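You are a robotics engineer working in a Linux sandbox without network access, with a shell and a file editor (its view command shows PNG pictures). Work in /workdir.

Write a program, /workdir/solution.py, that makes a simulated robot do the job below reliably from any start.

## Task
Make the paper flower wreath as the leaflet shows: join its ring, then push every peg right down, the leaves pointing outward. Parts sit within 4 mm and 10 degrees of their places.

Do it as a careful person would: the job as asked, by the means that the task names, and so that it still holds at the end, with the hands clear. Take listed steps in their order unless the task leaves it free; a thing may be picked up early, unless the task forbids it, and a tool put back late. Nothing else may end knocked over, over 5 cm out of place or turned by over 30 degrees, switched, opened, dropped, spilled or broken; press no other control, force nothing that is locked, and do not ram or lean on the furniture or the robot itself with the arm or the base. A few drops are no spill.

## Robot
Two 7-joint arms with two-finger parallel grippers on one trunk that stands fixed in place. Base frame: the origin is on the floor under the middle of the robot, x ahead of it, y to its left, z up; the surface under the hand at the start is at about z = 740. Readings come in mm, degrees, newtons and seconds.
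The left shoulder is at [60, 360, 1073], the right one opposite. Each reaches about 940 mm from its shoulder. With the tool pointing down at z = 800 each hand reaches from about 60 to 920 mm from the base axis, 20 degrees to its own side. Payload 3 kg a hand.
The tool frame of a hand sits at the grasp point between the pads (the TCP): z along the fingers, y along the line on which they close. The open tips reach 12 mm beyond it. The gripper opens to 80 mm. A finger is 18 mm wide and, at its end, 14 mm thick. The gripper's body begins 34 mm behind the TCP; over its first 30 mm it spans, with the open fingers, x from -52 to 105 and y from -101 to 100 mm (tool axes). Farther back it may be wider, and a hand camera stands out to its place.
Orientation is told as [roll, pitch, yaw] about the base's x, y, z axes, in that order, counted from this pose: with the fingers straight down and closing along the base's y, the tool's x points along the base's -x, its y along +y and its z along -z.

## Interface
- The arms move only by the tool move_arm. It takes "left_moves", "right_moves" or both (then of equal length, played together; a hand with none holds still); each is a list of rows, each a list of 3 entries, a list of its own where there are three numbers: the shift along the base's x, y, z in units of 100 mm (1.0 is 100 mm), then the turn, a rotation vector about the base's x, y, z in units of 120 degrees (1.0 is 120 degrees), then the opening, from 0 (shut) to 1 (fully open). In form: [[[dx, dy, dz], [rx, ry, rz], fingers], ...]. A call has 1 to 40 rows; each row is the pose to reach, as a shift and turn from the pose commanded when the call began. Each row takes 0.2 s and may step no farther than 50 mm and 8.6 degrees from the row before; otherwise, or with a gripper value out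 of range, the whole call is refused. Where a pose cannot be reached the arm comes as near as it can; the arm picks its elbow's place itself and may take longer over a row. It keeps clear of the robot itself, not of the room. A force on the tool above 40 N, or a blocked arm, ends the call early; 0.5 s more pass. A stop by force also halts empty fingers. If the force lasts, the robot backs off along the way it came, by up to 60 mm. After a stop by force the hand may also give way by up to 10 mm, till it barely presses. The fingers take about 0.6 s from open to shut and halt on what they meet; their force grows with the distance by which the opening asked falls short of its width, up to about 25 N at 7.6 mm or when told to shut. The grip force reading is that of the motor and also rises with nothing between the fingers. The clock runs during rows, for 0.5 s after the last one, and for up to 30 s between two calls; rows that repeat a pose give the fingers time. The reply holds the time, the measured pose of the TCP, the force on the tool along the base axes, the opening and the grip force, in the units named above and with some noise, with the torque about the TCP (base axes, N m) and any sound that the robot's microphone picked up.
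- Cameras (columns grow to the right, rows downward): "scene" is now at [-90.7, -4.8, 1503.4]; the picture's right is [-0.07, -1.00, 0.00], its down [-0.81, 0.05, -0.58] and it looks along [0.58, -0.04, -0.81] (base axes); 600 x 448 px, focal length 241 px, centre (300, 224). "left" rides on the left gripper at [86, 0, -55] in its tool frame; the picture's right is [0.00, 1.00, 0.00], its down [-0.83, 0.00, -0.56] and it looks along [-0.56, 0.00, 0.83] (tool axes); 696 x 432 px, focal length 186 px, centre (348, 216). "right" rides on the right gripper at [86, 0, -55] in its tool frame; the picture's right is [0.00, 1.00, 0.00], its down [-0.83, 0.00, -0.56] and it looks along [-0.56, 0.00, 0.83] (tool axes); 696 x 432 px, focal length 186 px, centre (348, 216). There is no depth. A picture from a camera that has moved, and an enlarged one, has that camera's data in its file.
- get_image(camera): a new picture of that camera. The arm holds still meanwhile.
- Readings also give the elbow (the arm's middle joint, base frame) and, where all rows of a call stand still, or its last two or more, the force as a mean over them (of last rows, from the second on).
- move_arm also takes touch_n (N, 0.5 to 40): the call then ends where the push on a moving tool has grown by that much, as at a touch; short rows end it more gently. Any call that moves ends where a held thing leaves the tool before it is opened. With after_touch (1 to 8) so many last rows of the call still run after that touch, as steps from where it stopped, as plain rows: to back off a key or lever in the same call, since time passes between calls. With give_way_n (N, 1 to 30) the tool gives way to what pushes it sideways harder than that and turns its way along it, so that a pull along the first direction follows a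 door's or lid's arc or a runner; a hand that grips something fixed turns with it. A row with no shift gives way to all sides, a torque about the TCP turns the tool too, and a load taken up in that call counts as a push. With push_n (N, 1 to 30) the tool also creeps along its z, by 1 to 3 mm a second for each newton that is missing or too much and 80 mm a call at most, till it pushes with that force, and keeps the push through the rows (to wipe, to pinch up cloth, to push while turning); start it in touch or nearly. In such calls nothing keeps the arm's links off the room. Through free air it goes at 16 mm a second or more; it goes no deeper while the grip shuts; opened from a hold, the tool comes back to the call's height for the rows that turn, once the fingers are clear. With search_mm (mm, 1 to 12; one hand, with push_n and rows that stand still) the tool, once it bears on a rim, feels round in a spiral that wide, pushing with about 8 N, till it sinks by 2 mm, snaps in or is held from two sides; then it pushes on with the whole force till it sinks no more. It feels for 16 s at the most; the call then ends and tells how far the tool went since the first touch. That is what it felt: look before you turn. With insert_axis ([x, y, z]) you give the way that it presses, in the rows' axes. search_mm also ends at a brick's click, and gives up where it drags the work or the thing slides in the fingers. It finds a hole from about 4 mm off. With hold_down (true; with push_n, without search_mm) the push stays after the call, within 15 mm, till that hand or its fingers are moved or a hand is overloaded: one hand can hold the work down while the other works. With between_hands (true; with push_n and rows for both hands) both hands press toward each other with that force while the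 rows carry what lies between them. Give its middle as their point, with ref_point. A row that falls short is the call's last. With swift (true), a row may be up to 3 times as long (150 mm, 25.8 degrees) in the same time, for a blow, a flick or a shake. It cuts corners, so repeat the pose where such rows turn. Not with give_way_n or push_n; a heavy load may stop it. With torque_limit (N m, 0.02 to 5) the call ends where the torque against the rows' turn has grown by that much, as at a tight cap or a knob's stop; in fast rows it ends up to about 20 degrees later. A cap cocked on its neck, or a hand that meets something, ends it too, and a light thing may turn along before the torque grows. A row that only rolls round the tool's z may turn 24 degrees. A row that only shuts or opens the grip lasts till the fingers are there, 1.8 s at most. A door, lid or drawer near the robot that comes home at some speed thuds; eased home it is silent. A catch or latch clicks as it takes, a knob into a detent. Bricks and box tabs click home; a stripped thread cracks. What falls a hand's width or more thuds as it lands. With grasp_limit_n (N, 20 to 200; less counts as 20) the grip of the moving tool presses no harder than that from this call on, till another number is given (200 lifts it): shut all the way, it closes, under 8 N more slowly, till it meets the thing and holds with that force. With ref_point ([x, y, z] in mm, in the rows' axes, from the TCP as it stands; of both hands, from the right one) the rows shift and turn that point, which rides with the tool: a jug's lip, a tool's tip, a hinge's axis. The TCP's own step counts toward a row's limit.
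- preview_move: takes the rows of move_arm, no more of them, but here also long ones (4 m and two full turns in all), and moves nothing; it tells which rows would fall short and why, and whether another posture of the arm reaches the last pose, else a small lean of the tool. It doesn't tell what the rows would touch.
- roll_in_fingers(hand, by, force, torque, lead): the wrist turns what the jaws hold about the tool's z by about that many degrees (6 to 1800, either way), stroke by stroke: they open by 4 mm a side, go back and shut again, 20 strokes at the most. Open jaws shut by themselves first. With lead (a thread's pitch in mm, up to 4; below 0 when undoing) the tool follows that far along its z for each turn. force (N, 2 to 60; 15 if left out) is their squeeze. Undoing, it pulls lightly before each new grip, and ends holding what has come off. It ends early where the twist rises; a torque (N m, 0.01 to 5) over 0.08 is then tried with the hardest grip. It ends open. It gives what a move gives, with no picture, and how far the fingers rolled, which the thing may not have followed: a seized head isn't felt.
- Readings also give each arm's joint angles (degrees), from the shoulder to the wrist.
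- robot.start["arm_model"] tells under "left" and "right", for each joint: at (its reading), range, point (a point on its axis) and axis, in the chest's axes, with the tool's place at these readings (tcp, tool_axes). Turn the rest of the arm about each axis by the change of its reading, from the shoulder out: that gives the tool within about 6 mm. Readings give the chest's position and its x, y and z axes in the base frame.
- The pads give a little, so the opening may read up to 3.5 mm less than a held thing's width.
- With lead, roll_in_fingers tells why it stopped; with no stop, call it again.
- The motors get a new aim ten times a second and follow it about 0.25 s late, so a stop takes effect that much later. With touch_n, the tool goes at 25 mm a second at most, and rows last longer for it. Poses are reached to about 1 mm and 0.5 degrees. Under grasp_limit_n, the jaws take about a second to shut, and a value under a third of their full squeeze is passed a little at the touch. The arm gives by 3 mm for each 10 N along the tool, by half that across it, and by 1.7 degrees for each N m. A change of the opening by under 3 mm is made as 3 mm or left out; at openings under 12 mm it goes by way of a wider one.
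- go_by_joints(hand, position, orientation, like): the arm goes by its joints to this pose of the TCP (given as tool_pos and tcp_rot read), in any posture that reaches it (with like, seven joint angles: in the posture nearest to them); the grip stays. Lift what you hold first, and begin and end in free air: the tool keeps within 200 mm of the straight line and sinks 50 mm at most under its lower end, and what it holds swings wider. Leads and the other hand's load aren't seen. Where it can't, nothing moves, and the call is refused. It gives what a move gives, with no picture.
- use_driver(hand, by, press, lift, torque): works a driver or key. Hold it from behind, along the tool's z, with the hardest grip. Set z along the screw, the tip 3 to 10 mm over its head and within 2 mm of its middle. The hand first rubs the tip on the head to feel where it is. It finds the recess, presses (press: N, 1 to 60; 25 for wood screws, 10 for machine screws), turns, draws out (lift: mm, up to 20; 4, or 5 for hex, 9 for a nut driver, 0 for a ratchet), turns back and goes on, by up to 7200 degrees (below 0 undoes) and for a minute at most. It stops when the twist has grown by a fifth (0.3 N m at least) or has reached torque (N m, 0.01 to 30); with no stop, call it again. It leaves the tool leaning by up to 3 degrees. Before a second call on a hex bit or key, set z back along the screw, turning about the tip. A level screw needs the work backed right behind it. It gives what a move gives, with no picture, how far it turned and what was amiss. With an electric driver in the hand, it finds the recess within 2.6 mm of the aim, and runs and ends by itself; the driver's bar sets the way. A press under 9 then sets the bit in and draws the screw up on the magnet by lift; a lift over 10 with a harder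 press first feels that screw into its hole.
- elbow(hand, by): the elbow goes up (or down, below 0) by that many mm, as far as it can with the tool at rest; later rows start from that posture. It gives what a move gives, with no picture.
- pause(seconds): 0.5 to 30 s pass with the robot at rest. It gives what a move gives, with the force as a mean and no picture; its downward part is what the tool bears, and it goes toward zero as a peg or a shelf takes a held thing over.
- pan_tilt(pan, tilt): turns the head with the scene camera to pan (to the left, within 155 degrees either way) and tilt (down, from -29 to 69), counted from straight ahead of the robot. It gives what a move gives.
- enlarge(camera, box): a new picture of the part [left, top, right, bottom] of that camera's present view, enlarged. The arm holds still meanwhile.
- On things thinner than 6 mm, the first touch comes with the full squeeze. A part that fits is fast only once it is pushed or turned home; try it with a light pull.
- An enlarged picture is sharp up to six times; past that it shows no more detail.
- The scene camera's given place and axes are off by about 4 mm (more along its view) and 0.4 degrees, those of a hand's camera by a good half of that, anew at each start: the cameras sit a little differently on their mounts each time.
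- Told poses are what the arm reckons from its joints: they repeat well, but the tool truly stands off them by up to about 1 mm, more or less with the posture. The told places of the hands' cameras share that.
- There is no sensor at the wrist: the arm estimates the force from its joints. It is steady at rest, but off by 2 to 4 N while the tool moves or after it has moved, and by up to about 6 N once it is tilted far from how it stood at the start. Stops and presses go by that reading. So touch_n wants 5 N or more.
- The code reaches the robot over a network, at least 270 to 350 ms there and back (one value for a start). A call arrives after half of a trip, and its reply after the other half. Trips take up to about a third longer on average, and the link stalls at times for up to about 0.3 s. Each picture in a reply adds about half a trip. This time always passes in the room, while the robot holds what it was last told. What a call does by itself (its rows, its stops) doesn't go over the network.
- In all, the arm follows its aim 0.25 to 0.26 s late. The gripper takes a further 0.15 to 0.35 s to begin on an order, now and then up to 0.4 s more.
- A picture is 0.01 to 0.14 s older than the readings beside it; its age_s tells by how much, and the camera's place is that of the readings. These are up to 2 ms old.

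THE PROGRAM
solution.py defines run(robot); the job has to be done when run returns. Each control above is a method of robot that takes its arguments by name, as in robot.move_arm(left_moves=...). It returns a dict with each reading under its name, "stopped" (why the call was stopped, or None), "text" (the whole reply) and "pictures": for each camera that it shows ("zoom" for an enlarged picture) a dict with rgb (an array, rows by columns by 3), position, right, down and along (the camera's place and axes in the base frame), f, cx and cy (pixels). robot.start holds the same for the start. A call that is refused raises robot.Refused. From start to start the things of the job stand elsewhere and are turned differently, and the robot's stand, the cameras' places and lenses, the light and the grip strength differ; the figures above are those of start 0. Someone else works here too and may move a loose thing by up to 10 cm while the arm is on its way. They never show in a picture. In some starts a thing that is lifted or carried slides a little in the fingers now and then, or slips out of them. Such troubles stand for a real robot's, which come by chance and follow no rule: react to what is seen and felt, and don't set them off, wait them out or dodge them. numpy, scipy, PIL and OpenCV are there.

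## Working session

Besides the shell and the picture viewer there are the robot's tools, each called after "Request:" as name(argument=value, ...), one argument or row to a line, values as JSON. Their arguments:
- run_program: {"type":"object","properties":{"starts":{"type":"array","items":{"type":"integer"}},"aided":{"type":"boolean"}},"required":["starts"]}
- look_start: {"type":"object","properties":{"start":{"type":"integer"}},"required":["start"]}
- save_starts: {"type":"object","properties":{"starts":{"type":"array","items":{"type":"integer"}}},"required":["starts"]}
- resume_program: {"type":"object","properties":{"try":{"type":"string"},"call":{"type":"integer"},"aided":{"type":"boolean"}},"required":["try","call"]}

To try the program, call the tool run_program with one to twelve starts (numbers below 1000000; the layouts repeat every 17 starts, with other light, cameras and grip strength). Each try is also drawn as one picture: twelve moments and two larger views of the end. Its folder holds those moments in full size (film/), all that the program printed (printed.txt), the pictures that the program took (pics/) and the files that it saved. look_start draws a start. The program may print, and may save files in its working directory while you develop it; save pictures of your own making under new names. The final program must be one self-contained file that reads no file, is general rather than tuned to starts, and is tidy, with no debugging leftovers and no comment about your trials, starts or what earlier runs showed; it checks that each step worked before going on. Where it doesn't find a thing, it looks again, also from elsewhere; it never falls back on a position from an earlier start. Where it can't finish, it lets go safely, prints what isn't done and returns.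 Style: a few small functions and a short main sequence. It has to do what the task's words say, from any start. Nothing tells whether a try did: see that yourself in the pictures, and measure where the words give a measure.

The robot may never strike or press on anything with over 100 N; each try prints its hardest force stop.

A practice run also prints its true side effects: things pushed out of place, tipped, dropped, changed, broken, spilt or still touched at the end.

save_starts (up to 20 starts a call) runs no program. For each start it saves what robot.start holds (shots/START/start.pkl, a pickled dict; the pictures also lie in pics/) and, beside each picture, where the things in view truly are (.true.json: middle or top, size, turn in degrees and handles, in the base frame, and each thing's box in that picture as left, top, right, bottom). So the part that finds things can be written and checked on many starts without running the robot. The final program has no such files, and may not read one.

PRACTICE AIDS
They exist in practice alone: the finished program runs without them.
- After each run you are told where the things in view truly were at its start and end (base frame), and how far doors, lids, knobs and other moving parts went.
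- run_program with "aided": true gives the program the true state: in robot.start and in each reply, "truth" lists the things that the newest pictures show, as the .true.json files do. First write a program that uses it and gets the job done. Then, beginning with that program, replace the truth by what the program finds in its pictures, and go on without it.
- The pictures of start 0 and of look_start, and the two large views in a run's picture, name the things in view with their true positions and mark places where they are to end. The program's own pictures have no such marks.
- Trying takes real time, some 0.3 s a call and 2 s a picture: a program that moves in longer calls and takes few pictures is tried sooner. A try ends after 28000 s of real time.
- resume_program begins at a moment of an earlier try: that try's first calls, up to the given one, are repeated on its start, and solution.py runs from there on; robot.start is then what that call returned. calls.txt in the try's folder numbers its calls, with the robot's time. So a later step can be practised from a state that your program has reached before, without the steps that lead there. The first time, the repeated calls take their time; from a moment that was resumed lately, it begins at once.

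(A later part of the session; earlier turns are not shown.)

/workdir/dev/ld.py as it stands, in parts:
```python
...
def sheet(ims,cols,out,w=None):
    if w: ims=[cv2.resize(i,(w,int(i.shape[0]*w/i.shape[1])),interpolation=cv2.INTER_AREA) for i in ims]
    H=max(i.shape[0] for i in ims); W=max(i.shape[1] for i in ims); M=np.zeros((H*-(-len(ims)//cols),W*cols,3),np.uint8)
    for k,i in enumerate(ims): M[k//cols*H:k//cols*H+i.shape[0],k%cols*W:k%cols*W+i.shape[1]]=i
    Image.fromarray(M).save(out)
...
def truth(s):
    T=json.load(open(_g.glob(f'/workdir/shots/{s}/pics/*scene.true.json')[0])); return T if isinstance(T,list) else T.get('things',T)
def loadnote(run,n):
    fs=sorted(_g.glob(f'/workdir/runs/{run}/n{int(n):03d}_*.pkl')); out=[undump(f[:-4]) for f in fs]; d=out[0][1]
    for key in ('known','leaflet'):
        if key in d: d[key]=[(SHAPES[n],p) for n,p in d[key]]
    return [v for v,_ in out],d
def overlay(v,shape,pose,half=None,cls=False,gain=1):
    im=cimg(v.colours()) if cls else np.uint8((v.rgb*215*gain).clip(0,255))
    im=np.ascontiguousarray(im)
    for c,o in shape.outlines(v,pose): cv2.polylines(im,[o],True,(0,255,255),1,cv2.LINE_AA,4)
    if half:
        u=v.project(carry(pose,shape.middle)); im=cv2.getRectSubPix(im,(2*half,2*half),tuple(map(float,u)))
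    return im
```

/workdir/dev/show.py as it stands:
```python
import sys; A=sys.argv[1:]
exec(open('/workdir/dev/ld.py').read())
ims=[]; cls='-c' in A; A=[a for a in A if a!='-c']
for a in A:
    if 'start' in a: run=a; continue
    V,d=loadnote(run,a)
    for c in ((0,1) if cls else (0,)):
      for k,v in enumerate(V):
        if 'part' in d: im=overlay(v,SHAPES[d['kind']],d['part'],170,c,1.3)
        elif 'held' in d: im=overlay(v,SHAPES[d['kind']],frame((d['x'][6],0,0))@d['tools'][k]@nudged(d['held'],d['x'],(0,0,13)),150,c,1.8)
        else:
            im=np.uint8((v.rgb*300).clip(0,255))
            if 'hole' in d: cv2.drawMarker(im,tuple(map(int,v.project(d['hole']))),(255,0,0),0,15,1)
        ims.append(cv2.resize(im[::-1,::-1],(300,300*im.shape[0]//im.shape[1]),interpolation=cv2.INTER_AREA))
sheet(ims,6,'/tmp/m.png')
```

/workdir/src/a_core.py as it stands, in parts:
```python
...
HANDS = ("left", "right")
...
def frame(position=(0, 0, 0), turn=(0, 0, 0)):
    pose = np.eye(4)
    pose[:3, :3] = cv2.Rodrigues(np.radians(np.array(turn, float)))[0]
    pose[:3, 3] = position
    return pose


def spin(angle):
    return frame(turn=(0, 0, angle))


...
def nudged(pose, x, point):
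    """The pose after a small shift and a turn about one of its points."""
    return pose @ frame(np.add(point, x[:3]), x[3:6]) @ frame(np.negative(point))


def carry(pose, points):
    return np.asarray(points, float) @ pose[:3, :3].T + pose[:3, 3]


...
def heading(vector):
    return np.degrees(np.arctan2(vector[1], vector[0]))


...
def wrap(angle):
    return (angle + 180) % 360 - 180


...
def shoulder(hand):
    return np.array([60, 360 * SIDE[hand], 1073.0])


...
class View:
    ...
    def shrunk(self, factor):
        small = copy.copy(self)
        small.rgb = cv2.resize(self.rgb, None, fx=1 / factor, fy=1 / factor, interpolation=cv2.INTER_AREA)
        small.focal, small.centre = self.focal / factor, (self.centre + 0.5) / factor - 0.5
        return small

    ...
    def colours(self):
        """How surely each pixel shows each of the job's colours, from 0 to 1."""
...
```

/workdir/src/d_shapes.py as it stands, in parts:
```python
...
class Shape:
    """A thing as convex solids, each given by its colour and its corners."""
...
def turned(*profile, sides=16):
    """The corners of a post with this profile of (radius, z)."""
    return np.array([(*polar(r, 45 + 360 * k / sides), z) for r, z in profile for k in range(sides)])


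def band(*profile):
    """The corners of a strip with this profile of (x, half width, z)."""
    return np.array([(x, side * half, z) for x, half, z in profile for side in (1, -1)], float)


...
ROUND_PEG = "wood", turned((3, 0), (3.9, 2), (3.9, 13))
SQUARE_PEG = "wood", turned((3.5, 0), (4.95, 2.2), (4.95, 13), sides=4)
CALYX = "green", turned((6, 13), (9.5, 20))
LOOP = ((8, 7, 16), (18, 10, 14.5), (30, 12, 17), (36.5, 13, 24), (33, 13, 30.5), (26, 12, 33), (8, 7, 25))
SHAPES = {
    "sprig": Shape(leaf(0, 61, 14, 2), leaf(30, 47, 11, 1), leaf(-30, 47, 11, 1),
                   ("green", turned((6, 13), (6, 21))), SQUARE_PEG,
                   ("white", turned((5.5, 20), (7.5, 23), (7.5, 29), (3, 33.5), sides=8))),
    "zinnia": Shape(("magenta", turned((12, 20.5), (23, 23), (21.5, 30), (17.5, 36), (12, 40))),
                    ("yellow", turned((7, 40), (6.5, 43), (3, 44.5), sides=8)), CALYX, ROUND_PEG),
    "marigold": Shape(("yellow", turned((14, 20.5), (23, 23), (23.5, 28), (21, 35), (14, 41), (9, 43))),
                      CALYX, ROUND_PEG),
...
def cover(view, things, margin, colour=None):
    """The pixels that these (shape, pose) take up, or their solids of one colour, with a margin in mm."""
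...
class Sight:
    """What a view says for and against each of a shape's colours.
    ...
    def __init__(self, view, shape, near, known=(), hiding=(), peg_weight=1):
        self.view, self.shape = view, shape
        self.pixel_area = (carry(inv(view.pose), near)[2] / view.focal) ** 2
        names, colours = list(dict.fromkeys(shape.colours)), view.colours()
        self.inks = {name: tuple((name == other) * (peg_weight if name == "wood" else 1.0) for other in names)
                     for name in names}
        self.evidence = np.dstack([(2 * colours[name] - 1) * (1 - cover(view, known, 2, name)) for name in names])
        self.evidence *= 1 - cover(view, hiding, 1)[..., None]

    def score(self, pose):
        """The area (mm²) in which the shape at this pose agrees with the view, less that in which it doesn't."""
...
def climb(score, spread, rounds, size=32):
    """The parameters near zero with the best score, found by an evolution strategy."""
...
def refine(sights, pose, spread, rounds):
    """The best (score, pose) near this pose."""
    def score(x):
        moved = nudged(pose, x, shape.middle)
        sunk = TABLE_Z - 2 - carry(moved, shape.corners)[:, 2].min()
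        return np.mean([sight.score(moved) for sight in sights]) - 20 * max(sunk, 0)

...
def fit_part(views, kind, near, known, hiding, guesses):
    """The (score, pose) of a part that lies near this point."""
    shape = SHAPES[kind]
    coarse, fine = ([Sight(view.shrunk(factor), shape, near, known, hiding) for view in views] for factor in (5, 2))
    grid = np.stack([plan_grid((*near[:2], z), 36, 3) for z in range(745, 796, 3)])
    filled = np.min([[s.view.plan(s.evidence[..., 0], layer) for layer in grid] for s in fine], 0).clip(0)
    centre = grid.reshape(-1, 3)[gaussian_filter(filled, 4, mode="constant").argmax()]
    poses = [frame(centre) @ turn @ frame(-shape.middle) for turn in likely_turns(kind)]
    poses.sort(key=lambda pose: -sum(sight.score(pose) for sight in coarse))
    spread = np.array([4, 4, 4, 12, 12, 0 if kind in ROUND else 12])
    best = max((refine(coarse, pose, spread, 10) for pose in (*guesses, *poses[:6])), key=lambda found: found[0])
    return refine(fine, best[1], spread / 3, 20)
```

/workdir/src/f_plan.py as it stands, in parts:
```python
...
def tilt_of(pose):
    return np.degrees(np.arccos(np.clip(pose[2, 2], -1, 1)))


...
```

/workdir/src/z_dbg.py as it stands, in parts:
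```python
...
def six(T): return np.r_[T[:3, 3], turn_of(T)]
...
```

```bash
cd /workdir; python3 - <<'EOF'
p='src/d_shapes.py'; s=open(p).read()
old=s[s.index("    best = max((refine(coarse"):s.index("    return refine(fine")]
new='''    for count, rounds in ((30, 6), (4, 10)):
        found = [refine(coarse, pose, spread, rounds) for pose in (*guesses, *poses[:count])]
        poses = [pose for _, pose in sorted(found, key=lambda fit: -fit[0])]
'''
s=s.replace(old,new).replace("refine(fine, best[1], spread / 3, 20)","refine(fine, poses[0], spread / 3, 20)")
open(p,'w').write(s)
EOF
python3 dev/show.py 019_start0 37 40 16 19 57 60 019_start2 52 44
```

```text
(no output)
```

View /tmp/m.png

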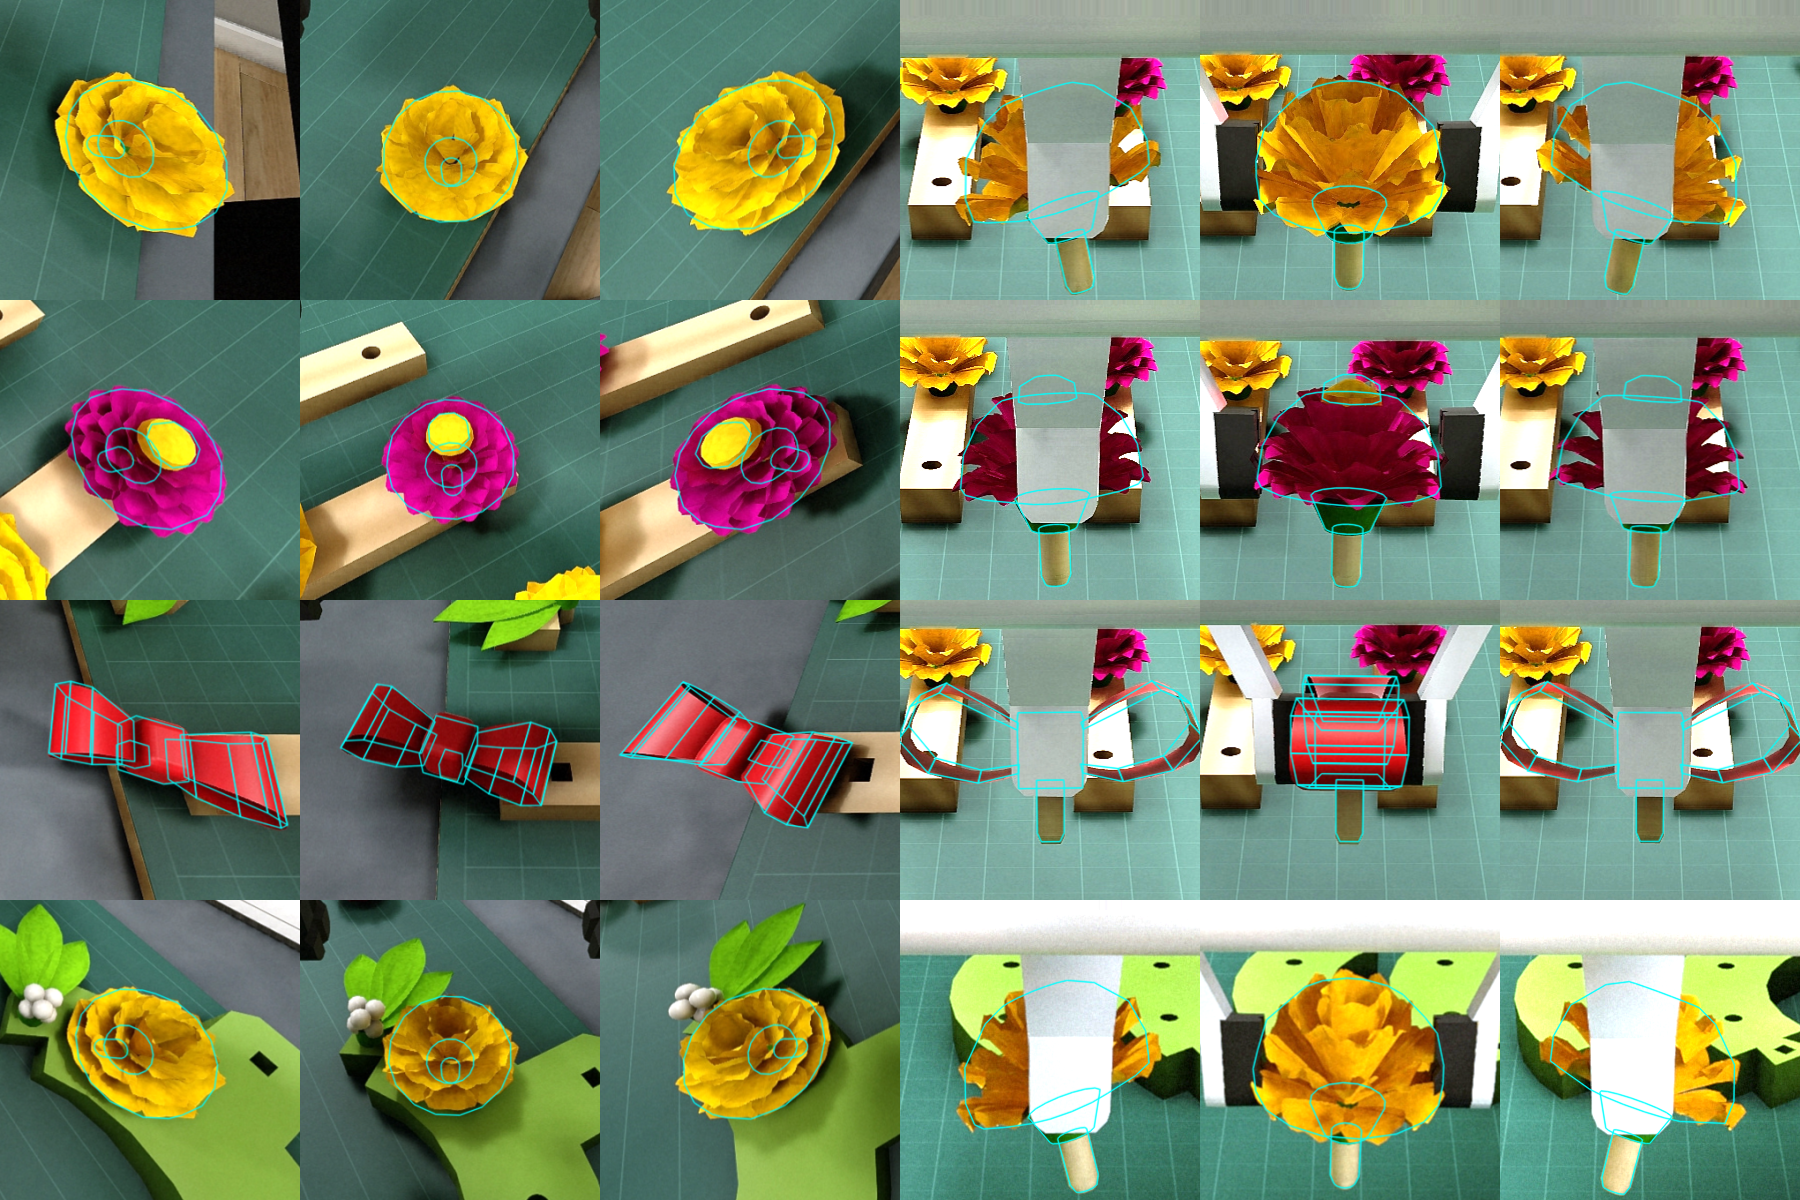

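```bash
cd /workdir; cat > /tmp/t2.py <<'EOF'
exec(open('/workdir/dev/ld.py').read())
def mk(kind,prof):
    if kind=='marigold': return Shape(("yellow", turned(*prof)), CALYX, ROUND_PEG)
    return Shape(("magenta", turned(*prof)),("yellow", turned((7, 40), (6.5, 43), (3, 44.5), sides=8)), CALYX, ROUND_PEG)
for kind,notes,prof in (('marigold',[('019_start0',37,749),('019_start0',46,749),('019_start0',54,753.7),('019_start2',41,749),('019_start2',52,753.7)],[(14, 20.5), (23, 23), (23.5, 28), (21, 35), (14, 41), (9, 43)]),
    ('zinnia',[('019_start0',16,749),('019_start0',23,749),('019_start0',30,749),('019_start2',15,749)],[(12, 20.5), (23, 23), (21.5, 30), (17.5, 36), (12, 40)])):
    data=[]
    for run,n,z in notes:
        V,d=loadnote(run,n); S=[Sight(v.shrunk(2),SHAPES[kind],d['point'],d['known'],d['leaflet']) for v in V]
        c=carry(d['part'],(0,0,30)); data.append([S,frame((*c[:2],z))])
    prof=np.array(prof,float)
    for it in range(3):
        for D in data:
            for s in D[0]: s.shape=mk(kind,prof)
            x=climb(lambda x:np.mean([s.score(frame((*x,0))@D[1]) for s in D[0]]),(1,1),10); D[1]=frame((*x,0))@D[1]
        def sc(x):
            sh=mk(kind,prof+x.reshape(-1,2))
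            t=0
            for S,p in data:
                for s in S: s.shape=sh; t+=s.score(p)
            return t/len(data)/3-0.3*(x**2).sum()
        x=climb(sc,np.full(prof.size,1.2),20); prof=prof+x.reshape(-1,2); print(round(sc(0*x)),prof.round(1).tolist())
    for S,p in data:
        for s in S: s.shape=mk(kind,prof)
        s,q=refine(S,p,np.array([2,2,2,8,8,0]),25); print(round(s),six(inv(p)@q),round(tilt_of(q)))
EOF
python3 /tmp/t2.py
```

```text
2131 [[14.0, 20.4], [24.7, 22.3], [24.5, 27.9], [21.1, 35.1], [14.5, 42.1], [9.0, 42.9]]
2170 [[14.0, 20.6], [25.2, 22.2], [24.7, 27.8], [21.6, 34.1], [14.5, 42.4], [9.2, 42.9]]
2178 [[13.7, 21.1], [25.5, 22.6], [25.1, 26.5], [21.7, 34.2], [14.4, 42.2], [9.9, 42.7]]
2421 [-0.43 -0.29 -0.52  0.2   1.28  0.  ] 1
2383 [ 0.45  0.07 -0.22  0.5  -0.59  0.  ] 1
1980 [-0.09 -1.14 -0.08 -2.01  0.25  0.  ] 2
2350 [ 0.34  1.04  0.3   2.15 -0.64  0.  ] 2
1799 [-2.14 -3.04 -0.39 -6.57  4.63  0.  ] 8
1430 [[11.9, 20.4], [23.9, 23.2], [22.3, 30.0], [18.3, 36.0], [11.7, 40.8]]
1433 [[11.8, 20.3], [24.1, 23.1], [22.4, 29.6], [18.1, 36.2], [11.6, 40.4]]
1435 [[11.9, 20.7], [24.1, 23.0], [22.2, 30.2], [18.2, 36.0], [11.6, 40.0]]
1574 [ 0.69 -0.94  0.04 -1.91 -1.47  0.  ] 2
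1587 [ 0.46 -0.79 -1.11 -1.01 -0.66  0.  ] 1
1378 [ 1.79 -0.14 -0.94 -0.42 -3.26  0.  ] 3
1306 [ 0.26 -0.92 -0.27 -2.03 -0.51  0.  ] 2
```

```bash
cd /workdir; cat > /tmp/t3.py <<'EOF'
exec(open('/workdir/dev/ld.py').read())
for run,ns in (('019_start0',(16,19,26,57,60,65,37,40)),('019_start2',(15,23,30,55,58,63,41,44))):
  for n in ns:
    V,d=loadnote(run,n); sh=SHAPES[d['kind']]; H=[]
    for k,v in enumerate(V):
        p=d['part'] if 'part' in d else frame((d['x'][6],0,0))@d['tools'][k]@nudged(d['held'],d['x'],(0,0,13))
        m=cover(v,[(sh,p)],0,sh.colours[0])>0
        h,s,l=cv2.split(cv2.cvtColor(cv2.GaussianBlur(v.rgb,(0,0),.8),cv2.COLOR_RGB2HSV))
        m&=(s>.5)&(l*s>.035)&((abs(wrap(h))<70)); H.append(np.c_[wrap(h[m]),s[m],l[m]])
    H=np.vstack(H); print(run[-1],n,d['kind'],'held' if 'held' in d else 'part','hue',np.percentile(H[:,0],(2,10,50,90,98)).round(),'sat',np.percentile(H[:,1],(2,10,50,90)),'val',np.percentile(H[:,2],(10,50,90)))
EOF
python3 /tmp/t3.py
```

```text
0 16 zinnia part hue [-40. -39. -30.  46.  51.] sat [0.76 0.9  0.97 0.99] val [0.35 0.64 0.91]
0 19 zinnia held hue [-31. -20. -11.  -4.  35.] sat [0.61 0.9  0.98 0.99] val [0.18 0.25 0.38]
0 26 zinnia held hue [-31. -18. -11.  -5.  17.] sat [0.62 0.87 0.98 0.99] val [0.2  0.26 0.34]
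0 57 bow part hue [-3. -3. -1.  0.  5.] sat [0.55 0.66 0.89 0.97] val [0.28 0.61 0.89]
0 60 bow held hue [-1. -1.  1. 12. 32.] sat [0.53 0.58 0.71 0.94] val [0.23 0.43 0.65]
0 65 bow part hue [-3. -3. -2.  1. 16.] sat [0.6  0.68 0.87 0.97] val [0.31 0.79 1.01]
0 37 marigold part hue [36. 41. 46. 49. 50.] sat [0.88 0.96 0.99 0.99] val [0.65 0.84 0.98]
0 40 marigold held hue [25. 28. 35. 43. 47.] sat [0.66 0.9  0.98 0.99] val [0.38 0.48 0.65]
2 15 zinnia part hue [-40. -38. -27.  46.  50.] sat [0.78 0.93 0.98 0.99] val [0.29 0.59 0.87]
2 23 zinnia held hue [-28. -18. -11.  21.  42.] sat [0.61 0.85 0.97 0.99] val [0.15 0.22 0.41]
2 30 zinnia held hue [-26. -18. -11.  28.  43.] sat [0.6  0.82 0.97 0.99] val [0.15 0.22 0.42]
2 55 bow part hue [-5. -4. -1.  0.  3.] sat [0.53 0.59 0.9  0.97] val [0.29 0.73 0.96]
2 58 bow held hue [-1. -0.  2. 21. 41.] sat [0.56 0.66 0.91 0.95] val [0.12 0.3  0.51]
2 63 bow part hue [-4. -3. -1.  1. 12.] sat [0.61 0.69 0.9  0.96] val [0.28 0.72 1.01]
2 41 marigold part hue [25. 29. 39. 46. 48.] sat [0.88 0.95 0.99 0.99] val [0.33 0.51 0.8 ]
2 44 marigold held hue [25. 29. 38. 43. 52.] sat [0.69 0.93 0.98 0.99] val [0.38 0.55 0.73]
```

```bash
cd /workdir; python3 - <<'EOF'
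p='src/d_shapes.py'; s=open(p).read()
s=s.replace('turned((12, 20.5), (23, 23), (21.5, 30), (17.5, 36), (12, 40))','turned((12, 20.5), (24, 23), (22.3, 30), (18.2, 36), (11.6, 40.3))')
s=s.replace('turned((14, 20.5), (23, 23), (23.5, 28), (21, 35), (14, 41), (9, 43))','turned((14, 21), (25.5, 22.5), (25, 27), (21.7, 34), (14.4, 42), (10, 43))')
s=s.replace('''view.colours()
        self.inks''','''view.colours()
        colours["magenta"] = np.maximum(colours["magenta"], colours["red"])  # in the shade it turns red
        self.inks''')
open(p,'w').write(s)
EOF
cat > /tmp/t2.py <<'EOF'
exec(open('/workdir/dev/ld.py').read())
def mk(P):
    K=P[0]; L=[tuple(r) for r in P[1:]]
    return Shape(("red", band((-K[0], K[1], 13), (K[0], K[1], 13), (-K[0], K[1], K[2]), (K[0], K[1], K[2]))), SQUARE_PEG,
                 *[("red", band(a, b) * (side, 1, 1)) for a, b in zip(L, L[1:]) for side in (1, -1)])
P=np.array([(8,8.5,27),*LOOP],float)
data=[]
for run,n,z in [('019_start0',57,751),('019_start0',65,753.7),('019_start2',55,751),('019_start2',63,753.7)]:
    V,d=loadnote(run,n); S=[Sight(v.shrunk(2),SHAPES['bow'],d['point'],d['known'],d['leaflet']) for v in V]
    c=carry(d['part'],(0,0,25)); data.append([S,frame((*c[:2],z),(0,0,heading(d['part'][:,0])))])
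fixed=[]
for run,n in [('019_start0',60),('019_start2',58)]:
    V,d=loadnote(run,n); half=d['gap']/2
    fingers = Shape(*[("hand", band((-9, 7.5, 12), (9, 7.5, 12), (-10, 7.5, -30), (10, 7.5, -30)) + (0, y, 0)) for y in (half + 7.5, -half - 7.5)])
    for v,t in zip(V,d['tools']):
        p=frame((d['x'][6],0,0))@t@nudged(d['held'],d['x'],(0,0,13)); fixed.append((Sight(v.shrunk(2),SHAPES['bow'],p[:3,3],d['known'],[(fingers,t)]),p))
for it in range(4):
    for D in data:
        for s in D[0]: s.shape=mk(P)
        f=lambda x:frame((*x[:2],0))@D[1]@spin(x[2])
        x=climb(lambda x:np.mean([s.score(f(x)) for s in D[0]]),(1,1,1),10); D[1]=f(x)
    def sc(x):
        sh=mk(P+x.reshape(-1,3)); t=0
        for S,p in data:
            for s in S: s.shape=sh; t+=s.score(p)
        for s,p in fixed: s.shape=sh; t+=2*s.score(p)
        return t/12-0.3*(x**2).sum()
    x=climb(sc,np.full(P.size,1.0),20,64); P=P+x.reshape(-1,3); print(round(sc(0*x)),P.round(1).tolist())
for S,p in data:
    for s in S: s.shape=mk(P)
    s,q=refine(S,p,np.array([2,2,2,8,8,3]),25); print(round(s),six(p),six(inv(p)@q),round(tilt_of(q)))
sheet([overlay(s.view,mk(P),p,100,0,1.3) for S,p in data for s in S]+[overlay(s.view,mk(P),p,100,0,1.6) for s,p in fixed],6,'/tmp/m.png',w=280)
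EOF
python3 /tmp/t2.py
```

```text
2019 [[7.2, 8.0, 28.6], [7.4, 7.5, 16.7], [17.2, 9.1, 14.3], [30.3, 12.3, 16.6], [36.7, 12.6, 22.1], [31.5, 11.9, 28.9], [25.2, 10.3, 33.3], [7.7, 6.6, 27.3]]
2032 [[7.3, 7.7, 29.8], [6.8, 7.2, 16.3], [18.0, 9.3, 14.4], [30.5, 12.2, 16.9], [36.6, 12.6, 21.4], [31.8, 12.5, 28.9], [25.5, 10.2, 33.6], [7.7, 6.3, 27.1]]
2034 [[7.3, 7.5, 30.2], [6.7, 6.9, 16.3], [17.8, 9.3, 14.3], [31.0, 12.2, 17.2], [36.5, 12.7, 21.2], [31.8, 12.2, 29.2], [25.7, 10.3, 33.4], [7.7, 5.8, 27.7]]
2037 [[7.2, 7.5, 30.4], [5.8, 6.7, 16.2], [17.9, 9.3, 14.5], [30.1, 12.0, 16.8], [36.5, 12.5, 20.9], [31.3, 12.3, 29.7], [25.9, 10.3, 33.4], [7.2, 5.8, 27.6]]
1886 [486.58 381.51 751.     0.     0.    72.33] [ 0.09  0.23 -1.6   1.54 -0.52  0.42] 2
1804 [591.45 -24.86 753.7    0.     0.    89.27] [ 0.13 -0.35  0.8  -1.34 -0.02  0.04] 1
2108 [480.7  530.02 751.     0.     0.   163.75] [ 0.34 -0.72 -0.47 -1.92 -0.16  0.18] 2
1655 [591.99 127.18 753.7    0.     0.    88.15] [ 0.3  -0.38  1.35 -2.68 -0.5   0.85] 3
```

View /tmp/m.png

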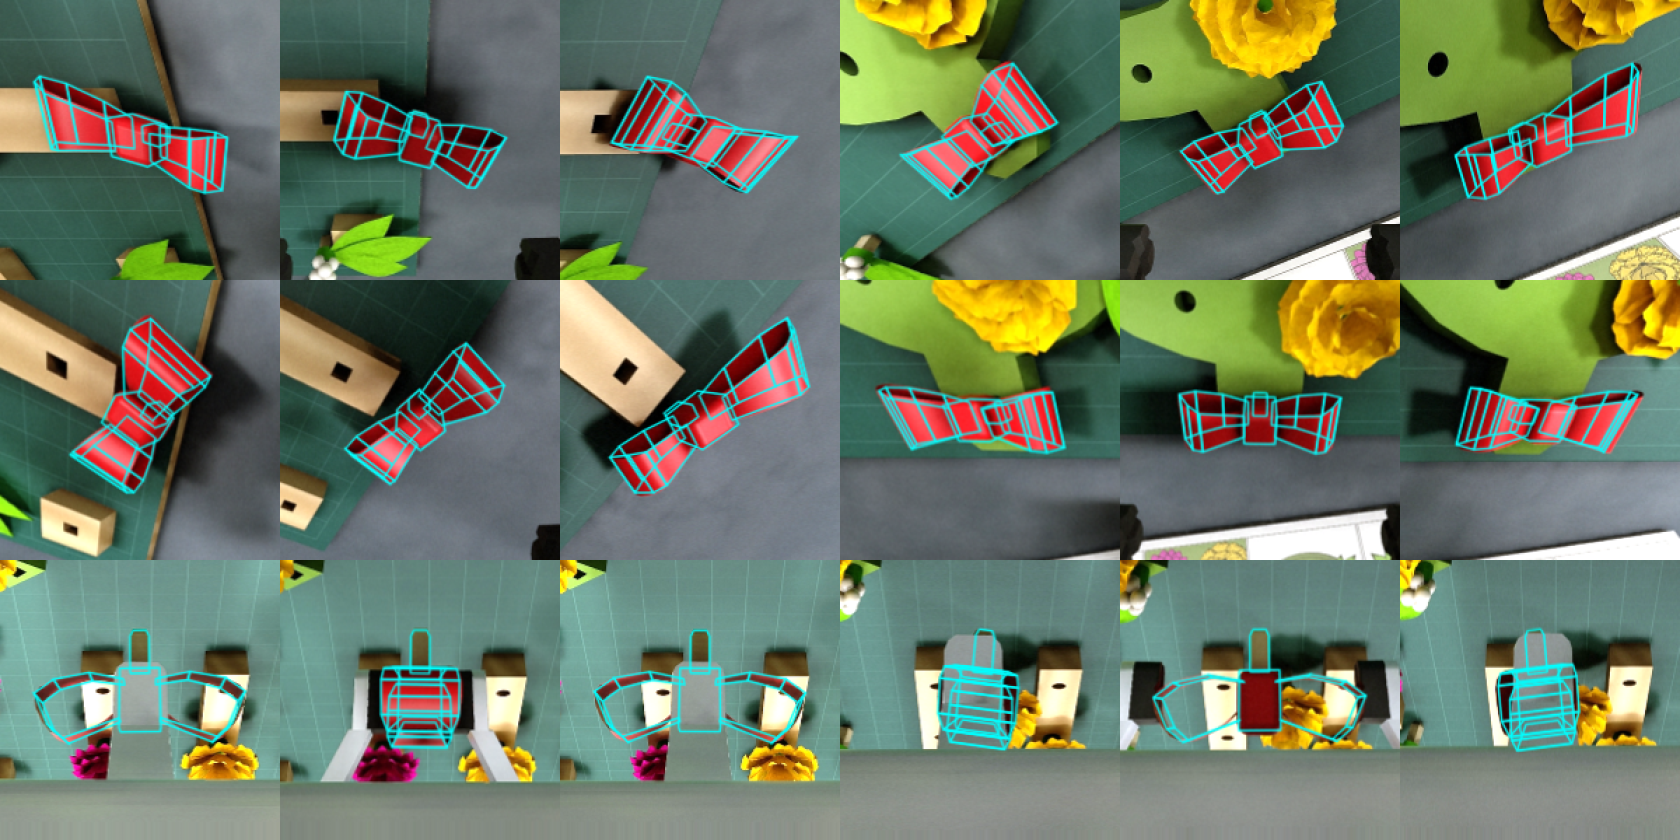

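```bash
cd /workdir; python3 - <<'EOF'
exec(open('/workdir/dev/ld.py').read())
for s in range(17):
    T=truth(s); h=[t for t in T if 'hang' in t['name']][0]; c=np.array(h['centre'][:2])
    out=[]
    for t in T:
        n=t['name']
        if any(k in n for k in ('sprig','zinnia','marigold','bow')) and t['centre'][2]>700 and 'block' not in n and 'rack' not in n:
            p=np.array(t['centre'][:2]); dl,dr=[norm(p-shoulder(x)[:2]) for x in HANDS]
            hard=not(340<dl<760 or 340<dr<760)
            if hard or t.get('tilt',0)>29: out.append(f"{n.split()[-1][:3]}({p[0]:.0f},{p[1]:.0f}) L{dl:.0f} R{dr:.0f} t{t.get('tilt',0)}")
    print(s,c,'; '.join(out))
print([t['name'] for t in truth(0)])
EOF
ls runs/019_start2 | grep -v '^n0' ; grep -c . runs/019_start2/calls.txt
```

```text
calls.txt
film
film.png
log.txt
pics
printed.txt
solution.py
spy.txt
339Traceback (most recent call last):
  File "<stdin>", line 3, in <module>
IndexError: list index out of range
```

```bash
cd /workdir; python3 - <<'EOF'
exec(open('/workdir/dev/ld.py').read())
print(sorted(set(t['name'] for t in truth(0))))
for s in range(17):
    T=truth(s); h=[t for t in T if 'arc' in t['name']]; h=max(h,key=lambda t:t['centre'][1]); c=np.array(h['centre'][:2])
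    out=[]
    for t in T:
        n=t['name']
        if any(k in n for k in ('sprig','zinnia','marigold','bow','flower')) and t['centre'][2]>700 and 'block' not in n and 'rack' not in n:
            p=np.array(t['centre'][:2]); dl,dr=[norm(p-shoulder(x)[:2]) for x in HANDS]
            hard=not(340<dl<760 or 340<dr<760)
            if hard or t.get('tilt',0)>29: out.append(f"{n.split()[-1][:3]}({p[0]:.0f},{p[1]:.0f}) L{dl:.0f} R{dr:.0f} t{t.get('tilt',0)}")
    print(s,c-(546,-25),'; '.join(out))
EOF
tail -20 runs/019_start2/printed.txt
```

```text
['leaf sprig', 'paper marigold', 'paper zinnia', 'ribbon bow', 'wreath arc']
0 [-221. -295.] 
1 [-221. -295.] zin(295,373) L235 R770 t47
2 [-221. -145.] zin(325,490) L295 R890 t0; mar(325,412) L270 R816 t0
3 [-171. -245.] zin(377,487) L341 R904 t180
4 [-120. -244.] spr(707,415) L649 R1010 t46; bow(607,386) L548 R925 t31
5 [-220. -244.] zin(325,390) L267 R795 t0
6 [ -21. -294.] bow(726,365) L666 R984 t91
7 [-170. -294.] spr(838,-308) L1025 R780 t15; zin(375,340) L316 R768 t0
8 [-221. -145.] zin(325,490) L295 R890 t0; mar(325,412) L270 R816 t0
9 [ -71. -244.] spr(889,322) L830 R1073 t15
10 [-120. -244.] spr(854,-337) L1057 R794 t15; zin(395,412) L339 R842 t0
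11 [-171. -295.] 
12 [-170. -294.] zin(375,340) L316 R768 t0; zin(498,242) L454 R744 t47; mar(556,146) L540 R709 t47
13 [-220. -294.] bow(494,415) L437 R888 t63
14 [-121. -144.] mar(612,345) L552 R895 t47
15 [-170. -194.] zin(375,440) L325 R860 t0; mar(375,362) L315 R788 t0; bow(561,437) L507 R941 t62
16 [-121. -294.] 
the zinnia is not in the fingers as planned
the zinnia is not in the fingers as planned
{('marigold', 0), ('bow', 0), ('sprig', 0)}
```

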